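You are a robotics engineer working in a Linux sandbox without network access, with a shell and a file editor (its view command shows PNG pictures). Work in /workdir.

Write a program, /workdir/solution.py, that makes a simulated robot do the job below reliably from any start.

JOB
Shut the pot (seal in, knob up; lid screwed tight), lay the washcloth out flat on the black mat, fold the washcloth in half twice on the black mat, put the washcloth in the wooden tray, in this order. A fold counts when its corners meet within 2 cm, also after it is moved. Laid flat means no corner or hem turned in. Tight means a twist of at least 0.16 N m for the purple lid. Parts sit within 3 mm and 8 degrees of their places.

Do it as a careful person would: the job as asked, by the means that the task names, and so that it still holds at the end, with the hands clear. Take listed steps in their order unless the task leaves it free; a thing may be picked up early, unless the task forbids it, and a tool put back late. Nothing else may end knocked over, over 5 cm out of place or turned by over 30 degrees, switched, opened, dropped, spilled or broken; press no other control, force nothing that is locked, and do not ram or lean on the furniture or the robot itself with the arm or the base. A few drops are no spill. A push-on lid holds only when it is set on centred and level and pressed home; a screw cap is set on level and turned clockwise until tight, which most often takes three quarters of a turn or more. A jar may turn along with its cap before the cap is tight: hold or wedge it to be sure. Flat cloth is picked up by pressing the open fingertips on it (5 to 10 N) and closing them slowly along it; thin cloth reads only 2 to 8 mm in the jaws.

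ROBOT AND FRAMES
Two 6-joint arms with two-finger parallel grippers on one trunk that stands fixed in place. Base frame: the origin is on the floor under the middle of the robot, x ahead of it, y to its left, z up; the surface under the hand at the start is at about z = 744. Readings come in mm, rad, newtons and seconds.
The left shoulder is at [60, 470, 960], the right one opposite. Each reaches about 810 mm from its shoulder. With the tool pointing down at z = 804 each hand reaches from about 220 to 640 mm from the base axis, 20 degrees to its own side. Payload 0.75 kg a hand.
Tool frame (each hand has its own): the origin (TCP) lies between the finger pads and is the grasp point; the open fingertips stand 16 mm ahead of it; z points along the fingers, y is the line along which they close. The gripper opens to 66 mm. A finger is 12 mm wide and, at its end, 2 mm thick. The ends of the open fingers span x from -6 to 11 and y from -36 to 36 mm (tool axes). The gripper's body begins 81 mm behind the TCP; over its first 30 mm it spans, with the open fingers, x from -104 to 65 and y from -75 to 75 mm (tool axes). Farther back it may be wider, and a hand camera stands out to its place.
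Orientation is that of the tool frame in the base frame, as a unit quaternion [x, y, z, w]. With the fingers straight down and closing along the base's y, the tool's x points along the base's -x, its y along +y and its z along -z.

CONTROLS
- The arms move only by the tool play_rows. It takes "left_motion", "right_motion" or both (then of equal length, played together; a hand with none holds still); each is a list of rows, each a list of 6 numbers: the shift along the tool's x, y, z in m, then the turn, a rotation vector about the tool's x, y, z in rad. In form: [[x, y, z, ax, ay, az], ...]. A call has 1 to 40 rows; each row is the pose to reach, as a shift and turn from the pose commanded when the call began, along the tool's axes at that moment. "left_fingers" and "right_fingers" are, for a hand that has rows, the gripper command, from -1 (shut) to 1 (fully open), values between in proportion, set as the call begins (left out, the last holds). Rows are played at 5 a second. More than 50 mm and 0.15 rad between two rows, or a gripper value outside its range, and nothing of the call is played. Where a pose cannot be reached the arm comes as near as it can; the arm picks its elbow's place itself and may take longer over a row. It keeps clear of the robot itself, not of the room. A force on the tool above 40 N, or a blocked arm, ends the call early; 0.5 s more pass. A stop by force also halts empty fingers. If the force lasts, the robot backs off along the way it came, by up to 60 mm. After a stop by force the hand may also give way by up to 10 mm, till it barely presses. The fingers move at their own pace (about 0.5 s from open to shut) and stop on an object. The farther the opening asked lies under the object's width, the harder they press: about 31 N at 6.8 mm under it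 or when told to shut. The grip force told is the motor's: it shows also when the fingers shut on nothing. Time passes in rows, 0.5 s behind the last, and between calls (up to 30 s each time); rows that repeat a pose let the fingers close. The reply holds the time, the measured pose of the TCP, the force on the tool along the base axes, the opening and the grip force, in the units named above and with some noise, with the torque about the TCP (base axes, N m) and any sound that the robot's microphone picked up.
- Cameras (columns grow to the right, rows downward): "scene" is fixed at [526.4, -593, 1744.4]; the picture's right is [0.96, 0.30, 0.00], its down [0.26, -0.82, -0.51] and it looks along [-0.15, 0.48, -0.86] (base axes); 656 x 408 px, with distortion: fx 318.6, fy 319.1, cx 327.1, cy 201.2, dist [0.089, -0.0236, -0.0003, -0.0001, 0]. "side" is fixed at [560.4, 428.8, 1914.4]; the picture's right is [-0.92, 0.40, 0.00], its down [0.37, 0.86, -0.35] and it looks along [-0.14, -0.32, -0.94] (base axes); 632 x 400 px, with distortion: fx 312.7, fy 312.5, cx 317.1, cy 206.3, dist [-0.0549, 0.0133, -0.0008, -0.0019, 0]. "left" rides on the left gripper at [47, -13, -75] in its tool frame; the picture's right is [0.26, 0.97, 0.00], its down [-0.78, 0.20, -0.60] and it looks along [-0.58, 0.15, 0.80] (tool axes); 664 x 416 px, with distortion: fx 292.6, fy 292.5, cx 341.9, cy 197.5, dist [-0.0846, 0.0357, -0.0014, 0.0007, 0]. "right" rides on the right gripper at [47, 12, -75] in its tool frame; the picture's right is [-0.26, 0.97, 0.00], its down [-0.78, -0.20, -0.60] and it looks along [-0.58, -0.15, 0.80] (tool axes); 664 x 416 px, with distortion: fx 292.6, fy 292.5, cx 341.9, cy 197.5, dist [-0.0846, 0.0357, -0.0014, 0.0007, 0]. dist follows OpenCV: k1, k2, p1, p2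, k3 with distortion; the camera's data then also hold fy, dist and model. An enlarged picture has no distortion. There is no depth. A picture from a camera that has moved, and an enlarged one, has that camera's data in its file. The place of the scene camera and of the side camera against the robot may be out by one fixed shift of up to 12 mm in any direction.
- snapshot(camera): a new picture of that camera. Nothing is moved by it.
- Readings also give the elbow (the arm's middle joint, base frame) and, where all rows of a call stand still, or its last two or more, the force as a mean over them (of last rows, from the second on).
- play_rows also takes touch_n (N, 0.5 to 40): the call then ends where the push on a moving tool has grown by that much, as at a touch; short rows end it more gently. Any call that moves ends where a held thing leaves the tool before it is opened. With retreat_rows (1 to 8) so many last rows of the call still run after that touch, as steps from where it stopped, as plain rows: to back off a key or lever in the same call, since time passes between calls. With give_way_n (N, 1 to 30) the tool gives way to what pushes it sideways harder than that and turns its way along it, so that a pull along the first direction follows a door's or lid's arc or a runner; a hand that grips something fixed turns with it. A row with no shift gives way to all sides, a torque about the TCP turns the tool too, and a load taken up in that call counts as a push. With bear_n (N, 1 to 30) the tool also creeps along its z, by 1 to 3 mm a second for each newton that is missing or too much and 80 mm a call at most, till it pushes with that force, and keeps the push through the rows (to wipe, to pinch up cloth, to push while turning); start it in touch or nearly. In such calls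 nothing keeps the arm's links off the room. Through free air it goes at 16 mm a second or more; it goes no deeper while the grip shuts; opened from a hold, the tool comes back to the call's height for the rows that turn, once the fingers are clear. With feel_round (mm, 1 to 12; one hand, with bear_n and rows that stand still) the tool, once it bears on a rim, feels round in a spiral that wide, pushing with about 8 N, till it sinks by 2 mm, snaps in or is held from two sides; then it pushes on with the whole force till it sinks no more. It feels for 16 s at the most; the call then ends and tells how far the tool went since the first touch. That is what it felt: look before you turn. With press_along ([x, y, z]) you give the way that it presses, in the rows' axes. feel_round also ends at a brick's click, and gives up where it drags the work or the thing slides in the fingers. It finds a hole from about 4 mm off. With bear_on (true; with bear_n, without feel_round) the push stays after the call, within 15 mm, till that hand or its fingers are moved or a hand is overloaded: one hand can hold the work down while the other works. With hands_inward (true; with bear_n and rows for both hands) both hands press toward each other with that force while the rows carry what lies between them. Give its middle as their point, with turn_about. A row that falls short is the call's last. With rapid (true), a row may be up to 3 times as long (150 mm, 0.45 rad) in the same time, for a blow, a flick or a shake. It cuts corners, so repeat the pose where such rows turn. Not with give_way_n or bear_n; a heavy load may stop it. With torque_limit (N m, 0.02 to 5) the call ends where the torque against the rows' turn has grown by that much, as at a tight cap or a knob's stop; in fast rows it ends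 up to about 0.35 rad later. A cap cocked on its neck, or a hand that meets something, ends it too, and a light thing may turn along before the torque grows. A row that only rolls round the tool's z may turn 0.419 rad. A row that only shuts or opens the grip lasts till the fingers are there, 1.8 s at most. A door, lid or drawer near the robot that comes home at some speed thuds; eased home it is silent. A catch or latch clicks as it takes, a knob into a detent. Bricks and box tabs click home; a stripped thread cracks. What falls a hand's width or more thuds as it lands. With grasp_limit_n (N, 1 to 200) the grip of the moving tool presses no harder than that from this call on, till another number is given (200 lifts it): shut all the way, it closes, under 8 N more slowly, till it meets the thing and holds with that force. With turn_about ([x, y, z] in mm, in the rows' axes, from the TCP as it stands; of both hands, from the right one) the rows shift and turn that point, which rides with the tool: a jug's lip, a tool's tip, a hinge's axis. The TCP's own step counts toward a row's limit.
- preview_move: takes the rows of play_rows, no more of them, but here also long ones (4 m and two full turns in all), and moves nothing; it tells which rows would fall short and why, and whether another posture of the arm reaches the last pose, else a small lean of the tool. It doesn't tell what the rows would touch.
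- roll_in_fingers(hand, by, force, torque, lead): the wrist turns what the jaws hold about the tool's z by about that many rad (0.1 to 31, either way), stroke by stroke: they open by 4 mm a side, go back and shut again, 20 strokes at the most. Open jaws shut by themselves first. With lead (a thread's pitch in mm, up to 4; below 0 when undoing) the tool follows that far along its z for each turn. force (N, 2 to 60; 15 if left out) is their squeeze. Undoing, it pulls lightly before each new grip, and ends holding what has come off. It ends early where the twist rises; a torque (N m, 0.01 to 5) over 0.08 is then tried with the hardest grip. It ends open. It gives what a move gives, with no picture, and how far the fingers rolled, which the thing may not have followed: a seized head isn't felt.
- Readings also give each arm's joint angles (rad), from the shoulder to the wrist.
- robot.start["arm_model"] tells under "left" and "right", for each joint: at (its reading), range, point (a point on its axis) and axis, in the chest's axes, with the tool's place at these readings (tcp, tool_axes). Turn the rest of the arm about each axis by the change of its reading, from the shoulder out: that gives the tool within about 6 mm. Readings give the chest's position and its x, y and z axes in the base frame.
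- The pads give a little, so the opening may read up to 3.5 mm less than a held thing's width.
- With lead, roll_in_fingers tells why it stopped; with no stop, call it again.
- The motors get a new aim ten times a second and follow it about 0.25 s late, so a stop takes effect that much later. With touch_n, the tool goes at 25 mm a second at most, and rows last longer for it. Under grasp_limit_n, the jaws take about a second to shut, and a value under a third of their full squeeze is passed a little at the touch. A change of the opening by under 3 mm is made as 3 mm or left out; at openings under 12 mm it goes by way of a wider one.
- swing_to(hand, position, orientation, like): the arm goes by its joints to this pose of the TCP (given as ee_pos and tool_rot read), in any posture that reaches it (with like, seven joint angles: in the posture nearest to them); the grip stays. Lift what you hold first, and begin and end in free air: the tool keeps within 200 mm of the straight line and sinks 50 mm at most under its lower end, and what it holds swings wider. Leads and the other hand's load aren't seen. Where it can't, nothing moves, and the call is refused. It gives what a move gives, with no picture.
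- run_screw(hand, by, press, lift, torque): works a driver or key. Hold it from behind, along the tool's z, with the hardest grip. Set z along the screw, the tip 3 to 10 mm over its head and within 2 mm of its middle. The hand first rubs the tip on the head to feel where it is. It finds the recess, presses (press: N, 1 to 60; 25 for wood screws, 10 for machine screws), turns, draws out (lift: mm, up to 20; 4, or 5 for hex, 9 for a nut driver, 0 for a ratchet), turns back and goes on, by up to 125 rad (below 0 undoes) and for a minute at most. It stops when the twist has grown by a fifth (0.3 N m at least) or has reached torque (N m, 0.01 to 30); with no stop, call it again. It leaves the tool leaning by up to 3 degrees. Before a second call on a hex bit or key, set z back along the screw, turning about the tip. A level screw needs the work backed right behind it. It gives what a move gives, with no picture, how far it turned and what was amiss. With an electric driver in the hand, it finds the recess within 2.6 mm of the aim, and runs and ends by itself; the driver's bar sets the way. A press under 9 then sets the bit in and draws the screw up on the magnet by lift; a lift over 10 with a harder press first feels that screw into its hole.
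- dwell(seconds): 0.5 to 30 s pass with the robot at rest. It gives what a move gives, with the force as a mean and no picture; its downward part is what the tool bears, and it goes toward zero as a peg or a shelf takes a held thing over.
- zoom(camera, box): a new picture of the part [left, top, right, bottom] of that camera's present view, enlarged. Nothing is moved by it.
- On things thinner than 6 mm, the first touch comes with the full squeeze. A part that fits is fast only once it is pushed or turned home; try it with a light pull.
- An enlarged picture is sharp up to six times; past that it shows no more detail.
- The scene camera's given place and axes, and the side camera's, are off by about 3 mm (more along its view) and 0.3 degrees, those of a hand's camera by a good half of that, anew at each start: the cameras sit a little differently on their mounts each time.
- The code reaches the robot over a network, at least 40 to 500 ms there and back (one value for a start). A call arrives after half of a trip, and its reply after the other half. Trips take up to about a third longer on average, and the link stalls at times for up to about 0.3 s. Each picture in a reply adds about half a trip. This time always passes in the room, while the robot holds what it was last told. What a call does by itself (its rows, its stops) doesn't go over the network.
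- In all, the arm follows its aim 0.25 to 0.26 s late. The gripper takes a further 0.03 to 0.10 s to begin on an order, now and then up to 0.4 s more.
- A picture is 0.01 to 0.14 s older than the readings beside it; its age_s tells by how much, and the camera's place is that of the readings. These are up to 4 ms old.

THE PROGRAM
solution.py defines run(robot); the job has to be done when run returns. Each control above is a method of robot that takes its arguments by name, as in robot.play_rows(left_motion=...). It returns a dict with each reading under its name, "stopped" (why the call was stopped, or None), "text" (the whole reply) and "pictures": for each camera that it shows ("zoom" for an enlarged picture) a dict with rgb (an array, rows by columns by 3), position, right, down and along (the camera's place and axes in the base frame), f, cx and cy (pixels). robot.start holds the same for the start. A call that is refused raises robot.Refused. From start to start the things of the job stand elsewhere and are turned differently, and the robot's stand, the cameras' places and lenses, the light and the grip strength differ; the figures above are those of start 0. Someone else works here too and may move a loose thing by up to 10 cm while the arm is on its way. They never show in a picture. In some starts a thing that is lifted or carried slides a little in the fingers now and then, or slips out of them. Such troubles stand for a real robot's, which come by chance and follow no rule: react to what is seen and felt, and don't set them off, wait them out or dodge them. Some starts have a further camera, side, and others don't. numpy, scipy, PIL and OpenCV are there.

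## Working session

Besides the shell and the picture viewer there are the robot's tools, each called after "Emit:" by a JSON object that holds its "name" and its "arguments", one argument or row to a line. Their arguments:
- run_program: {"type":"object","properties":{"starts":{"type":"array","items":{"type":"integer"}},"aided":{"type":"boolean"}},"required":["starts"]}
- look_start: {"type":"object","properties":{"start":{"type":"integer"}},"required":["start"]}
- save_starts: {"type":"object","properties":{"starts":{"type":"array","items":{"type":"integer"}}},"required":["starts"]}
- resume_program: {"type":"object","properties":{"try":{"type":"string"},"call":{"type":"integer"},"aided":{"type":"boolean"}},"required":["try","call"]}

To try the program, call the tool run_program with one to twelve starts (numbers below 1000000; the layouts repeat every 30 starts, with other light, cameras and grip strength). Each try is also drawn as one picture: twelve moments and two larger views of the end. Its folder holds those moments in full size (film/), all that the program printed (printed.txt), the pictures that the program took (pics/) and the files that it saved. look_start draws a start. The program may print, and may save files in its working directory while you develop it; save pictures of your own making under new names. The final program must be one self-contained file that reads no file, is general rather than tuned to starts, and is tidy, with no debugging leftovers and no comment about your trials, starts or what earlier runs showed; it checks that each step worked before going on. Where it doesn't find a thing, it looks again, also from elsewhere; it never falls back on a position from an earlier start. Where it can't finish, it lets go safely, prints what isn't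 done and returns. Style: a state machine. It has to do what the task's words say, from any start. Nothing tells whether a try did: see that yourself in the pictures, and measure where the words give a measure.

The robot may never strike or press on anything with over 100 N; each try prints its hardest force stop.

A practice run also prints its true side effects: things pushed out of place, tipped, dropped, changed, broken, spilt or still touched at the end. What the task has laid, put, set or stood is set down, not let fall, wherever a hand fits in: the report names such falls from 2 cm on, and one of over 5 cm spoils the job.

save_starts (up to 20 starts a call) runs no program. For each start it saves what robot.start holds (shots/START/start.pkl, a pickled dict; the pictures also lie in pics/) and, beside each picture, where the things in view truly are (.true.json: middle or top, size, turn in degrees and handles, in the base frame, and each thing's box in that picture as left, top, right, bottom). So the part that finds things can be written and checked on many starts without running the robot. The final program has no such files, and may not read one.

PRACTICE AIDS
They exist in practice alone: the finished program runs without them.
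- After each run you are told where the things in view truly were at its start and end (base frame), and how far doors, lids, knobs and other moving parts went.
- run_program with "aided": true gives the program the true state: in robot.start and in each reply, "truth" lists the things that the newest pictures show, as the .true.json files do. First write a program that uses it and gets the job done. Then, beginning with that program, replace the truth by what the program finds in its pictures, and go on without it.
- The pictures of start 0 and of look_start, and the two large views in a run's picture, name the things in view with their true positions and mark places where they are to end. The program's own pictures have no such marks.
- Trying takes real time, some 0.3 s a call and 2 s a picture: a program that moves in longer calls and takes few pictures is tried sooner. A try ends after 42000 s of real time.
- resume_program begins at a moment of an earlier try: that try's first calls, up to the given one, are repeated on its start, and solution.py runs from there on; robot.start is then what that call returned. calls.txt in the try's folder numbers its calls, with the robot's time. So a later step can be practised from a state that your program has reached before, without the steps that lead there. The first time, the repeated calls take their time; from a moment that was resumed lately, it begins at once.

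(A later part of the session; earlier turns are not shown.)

```bash
cd /workdir && ls && wc -l src/* exp/*
```

```text
__pycache__
exp
lg
mk
pics
queue.txt
runs
shots
show
solution.py
src
start0
tools
viz
   102 src/10_geometry.py
   194 src/20_picture.py
   315 src/30_arm.py
    51 src/40_survey.py
    89 src/50_rounds.py
   230 src/55_pot.py
   116 src/60_clothview.py
    83 src/65_clothmoves.py
    59 src/dev.py
   175 exp/base.py
    18 exp/c1.py
    64 exp/c2.py
    47 exp/c3.py
    57 exp/c4.py
    17 exp/cal.py
    26 exp/f1.py
    25 exp/f2.py
    29 exp/f3.py
    20 exp/g1.py
    20 exp/g2.py
    11 exp/g3.py
    20 exp/g4.py
    31 exp/g5.py
    30 exp/g6.py
    18 exp/hyst.py
    20 exp/k1.py
    72 exp/lib.py
    11 exp/n1.py
    13 exp/p1.py
    24 exp/p2.py
    22 exp/p3.py
    21 exp/p4.py
  2030 total
```

```bash
cd /workdir && cat src/10_geometry.py src/20_picture.py
```

```text
"""Shut the pot, spread the washcloth on the mat, fold it twice and lay it in the tray.

Lengths are in mm and angles in rad. Places are in the base frame as the scene camera
shows it; each arm is calibrated into that frame by looking at the mat.
"""
from itertools import chain

import cv2
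import numpy as np
from scipy.optimize import least_squares
from scipy.spatial.transform import Rotation

LEFT, RIGHT = "left", "right"
UP = np.array([0.0, 0.0, 1.0])

MAT_Z = 744.0
TABLE_Z = 740.0
MAT_HALF = np.array([210.0, 215.0])

FINGER_TIP = 16.0
FULL_OPENING = 66.0


class Trouble(Exception):
    """A step did not work."""


def unit(v):
    v = np.asarray(v, float)
    return v / (np.linalg.norm(v, axis=-1, keepdims=True) + 1e-12)


def length(v):
    return float(np.linalg.norm(v))


def turn(rotation_vector):
    return cv2.Rodrigues(np.asarray(rotation_vector, float))[0]


def rotation_vector(matrix):
    return Rotation.from_matrix(matrix).as_rotvec()


def heading(angle):
    return np.array([np.cos(angle), np.sin(angle)])


def bearing(v):
    return float(np.arctan2(v[1], v[0]))


def across(v):
    return np.stack([-v[..., 1], v[..., 0]], axis=-1)


def wrap(angle, period=2 * np.pi):
    return (angle + period / 2) % period - period / 2


def at_height(xy, z):
    xy = np.asarray(xy, float)[..., :2]
    return np.concatenate([xy, np.broadcast_to(z, xy.shape[:-1])[..., None]], axis=-1)


def tool_axes(yaw, tilt=0.0, towards=None):
    """Fingers down, the camera looking along yaw; the tips then swung out by tilt."""
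    towards = yaw if towards is None else towards
    swing = turn(tilt * np.array([np.sin(towards), -np.cos(towards), 0.0]))
    return swing @ turn(yaw * UP) @ np.diag([-1.0, 1.0, -1.0])


class Pose:
    def __init__(self, p, R):
        self.p = np.array(p, float)
        self.R = np.array(R, float)

    def __matmul__(self, other):
        return Pose(self.p + self.R @ other.p, self.R @ other.R)

    def inverse(self):
        return Pose(-self.R.T @ self.p, self.R.T)

    def shifted(self, shift):
        return Pose(self.p + shift, self.R)

    def twisted(self, twist):
        """Turned about its own origin by twist[:3] and shifted by twist[3:], in base axes."""
        return Pose(self.p + twist[3:], turn(twist[:3]) @ self.R)

    def twist_to(self, other):
        return np.r_[rotation_vector(other.R @ self.R.T), other.p - self.p]

    @property
    def tip(self):
        return self.p + FINGER_TIP * self.R[:, 2]

    @staticmethod
    def with_tip(tip, R):
        return Pose(np.asarray(tip, float) - FINGER_TIP * R[:, 2], R)


class Picture:
    """A camera picture. Its colours are (blue, green, light) log ratios to the table's."""

    def __init__(self, data, table_colour=None):
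        self.rgb = np.asarray(data["rgb"])
        self.pose = Pose(data["position"], np.column_stack([data[k] for k in ("right", "down", "along")]))
        self.focal = np.array([data["f"], data.get("fy", data["f"])], float)
        self.centre = np.array([data["cx"], data["cy"]], float)
        self.distortion = np.array(data.get("dist", np.zeros(5)), float)
        self.size = np.array(self.rgb.shape[1::-1])
        smooth = cv2.GaussianBlur(self.rgb.astype(np.float32), (0, 0), 0.8) + 3
        red, green, blue = np.log(smooth).transpose(2, 0, 1)
        colour = np.dstack([blue - red, green - (red + blue) / 2, np.log(smooth.mean(axis=2))])
        if table_colour is None:
            lit = colour[colour[..., 2] > np.log(45)]
            table_colour = np.median(lit[lit[:, 0] > np.percentile(lit[:, 0], 98) - 0.15], axis=0)
        self.table_colour = table_colour
        self.colour = (colour - table_colour).astype(np.float32)
        self.hidden = np.zeros(self.rgb.shape[:2], np.float32)

    def project(self, points, pose=None):
        """Pixels of base-frame points; far outside the picture for those out of view."""
        pose = pose or self.pose
        local = (np.asarray(points, float) - pose.p) @ pose.R
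        depth = np.maximum(local[..., 2], 1e-3)
        x, y = np.clip(local[..., 0] / depth, -2, 2), np.clip(local[..., 1] / depth, -2, 2)
        k1, k2, p1, p2, k3 = self.distortion
        r2 = x * x + y * y
        gain = np.maximum(1 + r2 * (k1 + r2 * (k2 + r2 * k3)), 0.7)
        bent = np.stack([x * gain + 2 * p1 * x * y + p2 * (r2 + 2 * x * x),
                         y * gain + 2 * p2 * x * y + p1 * (r2 + 2 * y * y)], axis=-1)
        return self.centre + self.focal * bent

    def rays(self, pixels):
        pixels = np.asarray(pixels, float)
        bent = ((pixels - self.centre) / self.focal).reshape(-1, 1, 2)
        straight = cv2.undistortPoints(bent, np.eye(3), self.distortion).reshape(pixels.shape)
        return unit(at_height(straight, 1.0) @ self.pose.R.T)

    def on_plane(self, pixels, z):
        rays = self.rays(pixels)
        return self.pose.p + rays * ((z - self.pose.p[2]) / np.minimum(rays[..., 2:], -1e-3))

    def holds(self, pixels, margin=0):
        return ((pixels >= margin) & (pixels <= self.size - 1 - margin)).all(axis=-1)

    def sample(self, pixels, image=None):
        """Colours at a two-dimensional array of pixels; NaN outside the picture."""
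        image = self.colour if image is None else image
        pixels = np.asarray(pixels, np.float32)
        return cv2.remap(image, pixels[..., 0], pixels[..., 1], cv2.INTER_LINEAR, borderValue=(np.nan,) * 4)


class Plan:
    """A level grid on which pictures are laid out as seen from above."""

    def __init__(self, centre, half, step):
        half = np.broadcast_to(half, 2)
        self.corner = np.asarray(centre, float)[:2] + half
        self.step = float(step)
        self.shape = tuple(np.round(2 * half / step).astype(int) + 1)
        rows, columns = np.indices(self.shape)
        self.xy = self.place(np.dstack([columns, rows]))

    def place(self, cells):
        return self.corner - self.step * np.asarray(cells, float)[..., ::-1]

    def cell(self, xy):
        return ((self.corner - np.asarray(xy, float)[..., :2]) / self.step)[..., ::-1]

    def draw(self, picture, z, image=None):
        return picture.sample(picture.project(at_height(self.xy, z)), image)


def disc(radius):
    size = 2 * int(round(radius)) + 1
    return cv2.getStructuringElement(cv2.MORPH_ELLIPSE, (size, size))


def is_table(colour):
    return (colour[..., 0] > -0.15) & (colour[..., 1] > -0.15) & (colour[..., 2] > -0.9)


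def is_mat(colour):
    return (np.abs(colour[..., 0] + 0.34) < 0.15) & (np.abs(colour[..., 2] + 0.45) < 0.5)


class Mat:
    def __init__(self, centre, yaw=0.0):
        self.centre = np.asarray(centre, float)
        self.yaw = float(yaw)
        self.axes = np.array([heading(yaw), across(heading(yaw))])

    def place(self, local):
        return self.centre + np.asarray(local, float) @ self.axes

    def local(self, xy):
        return (np.asarray(xy, float)[..., :2] - self.centre) @ self.axes.T

    def outline(self, per_side=40):
        """Points along the edge and the outward direction at each."""
        along = np.linspace(-0.96, 0.96, per_side)[:, None]
        normals = np.array([[1.0, 0], [-1, 0], [0, 1], [0, -1]])
        points = np.concatenate([(n + along * across(n)) * MAT_HALF for n in normals])
        return self.place(points), np.repeat(normals, per_side, axis=0) @ self.axes

    def match_edge(self, picture, reach):
        """Outline points that show as a step from mat to table within reach pixels."""
        points, outward = self.outline()
        facing = ((picture.pose.p[:2] - points) * outward).sum(axis=1) > 0
        points = at_height(points, np.where(facing, TABLE_Z, MAT_Z))
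        pixels = picture.project(points)
        normals = across(unit(picture.project(points + at_height(across(outward), 0.0)) - pixels))
        normals *= np.sign(((picture.project(points + at_height(outward, 0.0)) - pixels) * normals).sum(axis=1))[:, None]
        offsets = np.arange(-reach - 4, reach + 4.1, 0.5)
        colour = picture.sample(pixels[:, None] + normals[:, None] * offsets[:, None])
        mat, table, blue = is_mat(colour), is_table(colour), colour[..., 0]
        middle = (blue[:, :-16] + blue[:, 16:]) / 2
        before, after = blue[:, 8:-8] - middle, blue[:, 9:-7] - middle
        step = mat[:, :-16] & mat[:, 2:-14] & table[:, 14:-2] & table[:, 16:] & (before <= 0) & (after > 0)
        step &= blue[:, 16:] - blue[:, :-16] > 0.2
        nearest = np.argmin(np.where(step, np.abs(offsets[8:-8]), np.inf), axis=1)
        rows = np.flatnonzero(step.any(axis=1) & picture.holds(pixels, -reach))
        k = nearest[rows]
        offset = offsets[k + 8] + 0.5 * before[rows, k] / (before[rows, k] - after[rows, k])
        return EdgeMatch(picture, points[rows], pixels[rows] + normals[rows] * offset[:, None], normals[rows])


class EdgeMatch:
    def __init__(self, picture, points, pixels, normals):
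        self.picture, self.points, self.pixels, self.normals = picture, points, pixels, normals

    def misses(self, pose):
        return ((self.picture.project(self.points, pose) - self.pixels) * self.normals).sum(axis=1)


def robust_fit(misses, spread, start=None, scale=1.0, rounds=6):
    """Parameters, a priori 0 +- spread, that bring misses(parameters) to 0 but for outliers."""
    spread = np.asarray(spread, float)
    x = np.zeros(len(spread)) if start is None else start / spread
    for _ in range(rounds):
        r = misses(x * spread)
        jacobian = np.column_stack([(misses((x + d) * spread) - r) / 1e-3 for d in 1e-3 * np.eye(len(x))])
        step = np.zeros(len(x))
        for width in (8 * scale, 3 * scale, scale, scale):
            weighted = jacobian.T / (scale ** 2 * (1 + ((r + jacobian @ step) / width) ** 2))
            step = -np.linalg.solve(weighted @ jacobian + np.eye(len(x)), weighted @ r + x)
        x += step
        if np.abs(step).max() < 0.01:
            break
    return x * spread


def find_mat(picture):
    """The mat is the rectangle without table colour that has table colour all round."""
    plan = Plan([550, 0], [600, 700], 5)
    table = is_table(plan.draw(picture, MAT_Z)).astype(np.float32)

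    def total(margin):
        size = (np.round((MAT_HALF + margin) / plan.step).astype(int) * 2 + 1)[::-1]
        return cv2.boxFilter(table, -1, tuple(size), normalize=False, borderType=cv2.BORDER_CONSTANT)

    score = total(20) - 2 * total(0) - 0.3 * total(-20)
    score /= 8 * MAT_HALF.mean() * 20 / plan.step ** 2
    best = np.unravel_index(np.argmax(score), score.shape)
    if score[best] < 0.3:
        return None
    mat = Mat(plan.xy[best])
    for reach in (8, 4):
        match = mat.match_edge(picture, reach)
        if len(match.points) < 50:
            return None
        origin = at_height(mat.centre, 0.0)

        def misses(x):
            motion = Pose(origin + [x[0], x[1], 0], turn(x[2] * UP)) @ Pose(-origin, np.eye(3))
            return match.misses(motion.inverse() @ picture.pose)

        x = robust_fit(misses, [20, 20, 0.05])
        mat = Mat(mat.centre + x[:2], mat.yaw + x[2])
    return mat


def table_ends(pictures, mat):
    """How far the table goes ahead and to the left; walls may stand there."""
    plan = Plan(mat.centre, [500, 900], 4)
    points = []
    for picture in pictures:
        table = cv2.morphologyEx(is_table(plan.draw(picture, TABLE_Z)).astype(np.uint8), cv2.MORPH_OPEN, disc(2))
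        labels, statistics = cv2.connectedComponentsWithStats(table)[1:3]
        points.append(plan.xy[(labels > 0) & (statistics[labels, cv2.CC_STAT_AREA] * plan.step ** 2 > 15000)])
    return np.percentile(np.concatenate(points), 99.8, axis=0)
```

```bash
cd /workdir && cat src/30_arm.py src/40_survey.py
```

```text
class Arm:
    """One arm: its geometry, its calibration and the play that friction gives its joints."""

    PLAY = np.array([1.2, 10.5, 6.5, 0.8, 3.2, 2.4]) / 1000
    STIFFNESS = np.array([72, 265, 227, 47, 78, 12]) * 1000.0
    # Joint offsets, sag, shoulder shift, link lengths, and the camera mount's turn and shift.
    SPREAD = np.r_[0.02, 0.015, 0.015, 0.06, 0.06, 0.08, [0.008] * 3, 10, 10, 5, 2.5, 2.5, [0.005] * 3, [1.5] * 3]
    STRETCH = 575.0
    BODY = np.array([[x, y, z] for x, y in ((-104, -35), (-104, 35), (65, -40), (65, 40), (0, -75), (0, 75))
                     for z in (-81, -140)], float)

    def __init__(self, name, start):
        model = start["arm_model"][name]
        points = np.array(model["point"], float)
        self.name = name
        self.side = 1.0 if name == LEFT else -1.0
        self.shoulder = np.array(start["chest position"]) + points[1]
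        self.upper, self.fore = length(points[3] - points[1]), length(points[5] - points[3])
        self.hand = length(model["tcp"] - points[5])
        self.calibration = np.zeros(len(self.SPREAD))
        self.lag = np.zeros(6)
        self.strain = np.zeros(6)
        self.fingers = None
        self.walls = np.full(2, np.inf)
        self.read(start)
        self.mount = self.reading.inverse() @ Picture(start["pictures"][name]).pose

    def read(self, reply):
        rotation = Rotation.from_quat(reply[self.name + "_tool_rot"]).as_matrix()
        self.reading = Pose(reply[self.name + "_ee_pos"], rotation)
        self.opening = reply[self.name + "_opening"]
        self.force = np.array(reply.get(self.name + "_mean force", reply[self.name + "_force"]))
        self.moment = np.array(reply[self.name + "_moment"])

    @property
    def pose(self):
        return self.true_pose(self.reading)

    def wrist(self, pose):
        return pose.p - self.hand * pose.R[:, 2]

    def joints(self, pose):
        """The six joint axes, and a point on each, with the tool at this pose."""
        wrist = self.wrist(pose)
        span = wrist - self.shoulder
        pitch = unit([-span[1], span[0], 0.0])
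        distance = min(length(span), self.upper + self.fore - 1)
        bend = np.arccos((self.upper ** 2 + distance ** 2 - self.fore ** 2) / (2 * self.upper * distance))
        elbow = self.shoulder + self.upper * turn(-bend * pitch) @ unit(span)
        forearm = unit(wrist - elbow)
        axes = np.array([UP, pitch, pitch, forearm, unit(np.cross(forearm, pose.R[:, 2])), pose.R[:, 2]])
        return axes, np.array([self.shoulder, self.shoulder, elbow, wrist, wrist, wrist])

    def jacobian(self, pose):
        axes, points = self.joints(pose)
        return np.hstack([axes, np.cross(axes, pose.p - points)]).T

    def true_pose(self, reading, calibration=None, joints=None):
        x = self.calibration if calibration is None else calibration
        axes, points = joints or self.joints(reading)
        load = (points[3] + reading.p) / 2
        levers = (np.cross(load - points, -UP) * axes).sum(axis=1) / 400
        angles = x[:6] + np.array([0, x[6], x[7], x[8], x[8], 0]) * levers
        p, R = reading.p, reading.R
        for axis, point, angle in zip(axes[::-1], points[::-1], angles[::-1]):
            joint = turn(axis * angle)
            p, R = point + joint @ (p - point), joint @ R
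        return Pose(p + x[9:12] + x[12] * unit(points[2] - points[1]) + x[13] * axes[3], R)

    def reading_for(self, pose):
        reading = pose
        for _ in range(3):
            reading = reading @ self.true_pose(reading).inverse() @ pose
        return reading

    def true_mount(self, calibration=None):
        x = self.calibration if calibration is None else calibration
        return self.mount.twisted(x[14:20])

    def place_picture(self, picture):
        """Gives a picture from this hand its calibrated pose."""
        if not hasattr(picture, "reading"):
            picture.reading = picture.pose @ self.mount.inverse()
        picture.tool = self.true_pose(picture.reading)
        picture.pose = picture.tool @ self.true_mount()

    def calibrate(self, pictures, mat, reaches):
        """Fits the calibration to the mat's edges; returns how many edge points agree."""
        joints = [self.joints(picture.reading) for picture in pictures]
        for reach in reaches:
            matches = [mat.match_edge(picture, reach) for picture in pictures]

            def misses(x):
                mount = self.true_mount(x)
                return np.concatenate([match.misses(self.true_pose(match.picture.reading, x, j) @ mount)
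                                       for match, j in zip(matches, joints)])

            self.calibration = robust_fit(misses, self.SPREAD, self.calibration, max(1.5, reach / 8), rounds=3)
            for picture in pictures:
                self.place_picture(picture)
        errors = np.abs(misses(self.calibration))
        log("calibrate", self.name, len(errors), (errors < 1.5).sum(), np.median(errors).round(2), np.degrees(self.calibration[:9]), self.calibration[9:14], np.degrees(self.calibration[14:17]), self.calibration[17:])  # DEV
        return int((errors < 1.5).sum())

    def reaches(self, pose, stretch=None):
        axes, points = self.joints(pose)
        span = points[3] - self.shoulder
        roll = np.arccos(np.clip(axes[4] @ pose.R[:, 1], -1, 1))
        bend = np.arccos(axes[3] @ axes[5])
        body = pose.p + self.BODY @ pose.R.T
        return (length(span) < (stretch or self.STRETCH) and length(span[:2]) > 120
                and points[2, 2] - self.shoulder[2] > 0.18 * self.upper
                and 0.3 < bend < 2.05 and roll < 2.8 and axes[4] @ axes[1] > 0.3
                and (body[:, :2] < self.walls - 8).all() and body[:, 2].min() > MAT_Z + 15)

    def balls(self):
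        """Centres and radii of balls that fill the arm as it stands."""
        pose = self.pose
        points = self.joints(pose)[1]
        chain = [(points[1], 70), (points[2], 65), (points[3], 60), (pose.p - 120 * pose.R[:, 2], 105),
                 (pose.p - 45 * pose.R[:, 2], 55), (pose.tip, 8 + self.opening / 2)]
        return [(a + (b - a) * t, r + (s - r) * t)
                for (a, r), (b, s) in zip(chain, chain[1:]) for t in np.linspace(0, 1, 8)]

    def azimuth(self, point):
        return bearing(np.asarray(point)[:2] - self.shoulder[:2])

    def pushing(self, pose, force):
        """The pose to aim at for the soft joints to push with this force at the fingertips of pose."""
        jacobian = self.jacobian(pose)
        torques = jacobian.T @ np.r_[np.cross(pose.tip - pose.p, force), force]
        return pose.twisted(jacobian @ (torques / self.STIFFNESS))

    @property
    def aim(self):
        """Where the hand would be if it touched nothing."""
        return self.true_pose(self.reading.twisted(self.strain))

    @property
    def command(self):
        """What the motors were last told, as a reading."""
        free = self.reading.twisted(self.strain)
        return free.twisted(self.jacobian(free) @ self.lag)

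    def rows(self, poses):
        """Rows that lead through these poses, with each joint's play taken up, and the play that is left."""
        previous, command = self.reading.twisted(self.strain), self.command
        lag, rows = self.lag, [np.zeros(6)]
        for pose in poses:
            reading = self.reading_for(pose)
            jacobian = self.jacobian(reading)
            change = np.linalg.lstsq(jacobian, previous.twist_to(reading), rcond=None)[0]
            lag = np.clip(lag + change * self.PLAY / 0.0006, -self.PLAY, self.PLAY)
            row = command.inverse() @ reading.twisted(jacobian @ lag)
            spin = rotation_vector(row.R)
            spin += 2 * np.pi * unit(spin) * np.round((rows[-1][3:] - spin) @ unit(spin) / (2 * np.pi))
            step = np.r_[row.p / 1000, spin] - rows[-1]
            rows.append(rows[-1] + step / max(1, length(step[:3]) / 0.049, length(step[3:]) / 0.147))
            previous = reading
        return np.round(rows[1:], 5).tolist(), lag


class Rig:
    """The robot: calibrated moves and pictures."""

    def __init__(self, robot):
        self.robot = robot
        self.left, self.right = Arm(LEFT, robot.start), Arm(RIGHT, robot.start)
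        self.arms = (self.left, self.right)
        self.first = {name: Picture(data) for name, data in robot.start["pictures"].items()}
        self.fixed = {name: picture.pose for name, picture in self.first.items() if name not in (LEFT, RIGHT)}
        self.reply = robot.start

    def other(self, arm):
        return self.right if arm is self.left else self.left

    def call(self, control, **arguments):
        try:
            self.reply = getattr(self.robot, control)(**arguments)
        except self.robot.Refused as refusal:
            raise Trouble(f"{control} was refused: {refusal}") from refusal
        note_reply(control, arguments, self.reply)  # DEV
        if LEFT + "_ee_pos" in self.reply:
            for arm in self.arms:
                arm.read(self.reply)
        return self.reply

    def play(self, paths, openings=None, touching=False, **options):
        """Plays a pose a row for each arm in paths; returns why it stopped early, if it did."""
        count = max(len(path) for path in paths.values())
        for first in range(0, count, 40):
            arguments, lags, ends = dict(options), {}, {}
            for arm, path in paths.items():
                poses = (path + path[-1:] * (count - len(path)))[first:first + 40]
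                arguments[arm.name + "_motion"], lags[arm] = arm.rows(poses)
                ends[arm] = arm.reading_for(poses[-1])
                if openings and arm in openings:
                    arguments[arm.name + "_fingers"] = float(np.clip(2 * openings[arm] / FULL_OPENING - 1, -1, 1))
            reply = self.call("play_rows", **arguments)
            stopped = reply["stopped"] or next((key for key in reply if "out of reach" in key), None)
            for arm in paths:
                note_lag(arm, lags[arm], ends[arm], paths[arm], touching or stopped)  # DEV
                if not stopped:
                    arm.lag, arm.strain = lags[arm], touching * arm.reading.twist_to(ends[arm])
                elif "row's line" in stopped:
                    arm.lag = lags[arm]
                else:
                    arm.lag, arm.strain = np.zeros(6), np.zeros(6)
            if stopped:
                return stopped
        return None

    def move(self, goals, speed=170.0, rest=0, **options):
        """Leads each arm in straight legs through its goal or list of goals, all in step."""
        legs = {arm: [arm.aim] + (goal if isinstance(goal, list) else [goal]) for arm, goal in goals.items()}
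        count = max(len(stops) for stops in legs.values())
        paths = {arm: [] for arm in goals}
        for k in range(1, count):
            starts = {arm: stops[min(k - 1, len(stops) - 1)] for arm, stops in legs.items()}
            twists = {arm: starts[arm].twist_to(stops[min(k, len(stops) - 1)]) for arm, stops in legs.items()}
            rows = max(max(length(t[3:]) / (speed / 5), length(t[:3]) / 0.12) for t in twists.values())
            rows = max(1, int(np.ceil(rows)))
            for arm in goals:
                paths[arm] += [starts[arm].twisted(twists[arm] * i / rows) for i in range(1, rows + 1)]
        return self.play({arm: path + path[-1:] * rest for arm, path in paths.items()}, **options)

    def settle(self, arm, pose, tolerance=1.2, **options):
        """Moves the hand to pose and corrects what it falls short by."""
        for _ in range(3):
            stopped = self.move({arm: pose}, rest=2, **options)
            log("   settle", arm.pose.twist_to(pose)[3:], np.degrees(arm.pose.twist_to(pose)[:3]))  # DEV
            if stopped or length(arm.pose.p - pose.p) < tolerance:
                break
        return stopped

    def press(self, arm, pose, force):
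        """Presses down on what the hand meets at pose, till about that force is read."""
        asked = 0.6 * force
        for _ in range(4):
            stopped = self.move({arm: arm.pushing(pose, -asked * UP)}, speed=40, rest=2, touching=True)
            log("   press", asked, arm.force, pose.twist_to(arm.pose)[3:])  # DEV
            if stopped or force - arm.force[2] < 2.5:
                break
            asked += 0.75 * (force - arm.force[2])
        return stopped

    def ease(self, arms):
        """Takes the push off without moving the hands."""
        motions = {}
        for arm in arms:
            row = arm.command.inverse() @ arm.reading
            whole = np.r_[row.p / 1000, rotation_vector(row.R)]
            motions[arm.name + "_motion"] = [(whole * share).tolist() for share in (0.25, 0.5, 0.75, 1.0)]
            arm.lag, arm.strain = np.zeros(6), np.zeros(6)
        self.call("play_rows", **motions)

    def shut(self, arms, force=200, rows=3):
        """Shuts the fingers where they stand."""
        aims = {arm: arm.reading.twisted(arm.strain) for arm in arms}
        self.still(arms, rows, {arm: 0 for arm in arms}, grasp_limit_n=force)
        for arm in arms:
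            arm.strain = arm.reading.twist_to(aims[arm])

    def still(self, arms, rows=1, openings=None, **options):
        """Rows that stand still, to work the fingers or to bear on something."""
        for arm in arms:
            options[arm.name + "_motion"] = [[0.0] * 6] * rows
            if openings and arm in openings:
                options[arm.name + "_fingers"] = float(np.clip(2 * openings[arm] / FULL_OPENING - 1, -1, 1))
        return self.call("play_rows", **options)["stopped"]

    def look(self, camera, box=None):
        """A picture, enlarged if a box is given, with its calibrated pose."""
        if box is None:
            data = self.call("snapshot", camera=camera)["pictures"][camera]
        else:
            data = self.call("zoom", camera=camera, box=[int(round(v)) for v in box])["pictures"]["zoom"]
        picture = Picture(data, self.first[camera].table_colour)
        if camera in self.fixed:
            picture.pose = self.fixed[camera]
        else:
            getattr(self, camera).place_picture(picture)
        self.mark_hidden(camera, picture)
        note_picture(camera, picture)  # DEV
        return picture

    def mark_hidden(self, camera, picture):
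        """Marks the pixels in which the robot itself shows."""
        picture.hidden = np.zeros(picture.rgb.shape[:2], np.float32)
        for arm in self.arms:
            if arm.name != camera:
                for centre, radius in arm.balls():
                    depth = (centre - picture.pose.p) @ picture.pose.R[:, 2]
                    if depth > radius:
                        pixel = picture.project(centre).astype(int).tolist()
                        cv2.circle(picture.hidden, pixel, int(picture.focal[0] * radius / depth), 1.0, -1)
            elif arm.fingers is not None:
                pixels = np.indices(picture.size).T
                whole = self.first[camera].project(picture.pose.p + picture.rays(pixels), picture.pose)
                picture.hidden = np.fmax(picture.hidden, picture.sample(whole, arm.fingers))

    def look_at(self, camera, points):
        """The part of a camera's view that holds these points, enlarged."""
        first = self.first[camera]
        if camera in self.fixed:
            pose = self.fixed[camera]
        else:
            pose = getattr(self, camera).pose @ getattr(self, camera).true_mount()
        pixels = np.clip(first.project(points, pose), 0, first.size)
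        low, high = pixels.min(axis=0), pixels.max(axis=0)
        if (high - low).min() < 12:
            return self.look(camera)
        return self.look(camera, np.r_[low, high])


def within_reach(arm, pose):
    """The pose, drawn in towards the shoulder as far as it needs to be."""
    for _ in range(40):
        if length(arm.wrist(pose) - arm.shoulder) < arm.STRETCH - 15:
            break
        pose = pose.shifted(-10 * at_height(heading(arm.azimuth(pose.p)), 0.0))
    return pose


def lifted(arm, z):
    """The hand's pose, raised to z if it is lower."""
    here = arm.pose
    return within_reach(arm, Pose(at_height(here.p, max(here.p[2], z)), here.R))


def rest_pose(arm):
    return Pose(arm.shoulder + [230, -arm.side * 30, 60], tool_axes(-arm.side * 0.15))


def park(rig, arms=None):
    """Up first, then back beside the shoulder, where no view of the table is blocked."""
    rig.move({arm: [lifted(arm, 880), rest_pose(arm)] for arm in arms or rig.arms}, speed=200)


# Places from the mat's middle (y to the arm's own side), height, yaw and tilt in degrees.
SURVEY_VIEWS = ((-200, 330, 990, -50, -15), (-200, 150, 1010, -25, -10), (-230, 150, 900, 10, 15),
                (-60, 160, 890, -50, 30), (20, 230, 960, -115, 20), (-120, 260, 930, -80, 0))


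def finger_mask(pictures):
    """Pixels that are dark in all of a hand's pictures."""
    light = np.sort([picture.colour[..., 2] for picture in pictures], axis=0)[-2]
    return cv2.dilate((light < -0.85).astype(np.uint8), disc(5)).astype(np.float32)


def calibrate_arms(rig, mat):
    pictures = {arm: [] for arm in rig.arms}
    for x, y, z, yaw, tilt in SURVEY_VIEWS:
        goals = {}
        for arm in rig.arms:
            place = at_height(mat.place([x, arm.side * y]), z)
            axes = tool_axes(arm.side * np.radians(yaw), np.radians(tilt), arm.azimuth(place))
            goals[arm] = within_reach(arm, Pose(place, axes))
        rig.move(goals, speed=200, rest=2)
        for arm in rig.arms:
            pictures[arm].append(rig.look(arm.name))
    for arm in rig.arms:
        arm.fingers = finger_mask(pictures[arm])
    return all([arm.calibrate(pictures[arm], mat, (60, 40, 20, 10, 5)) > 150 for arm in rig.arms])
```

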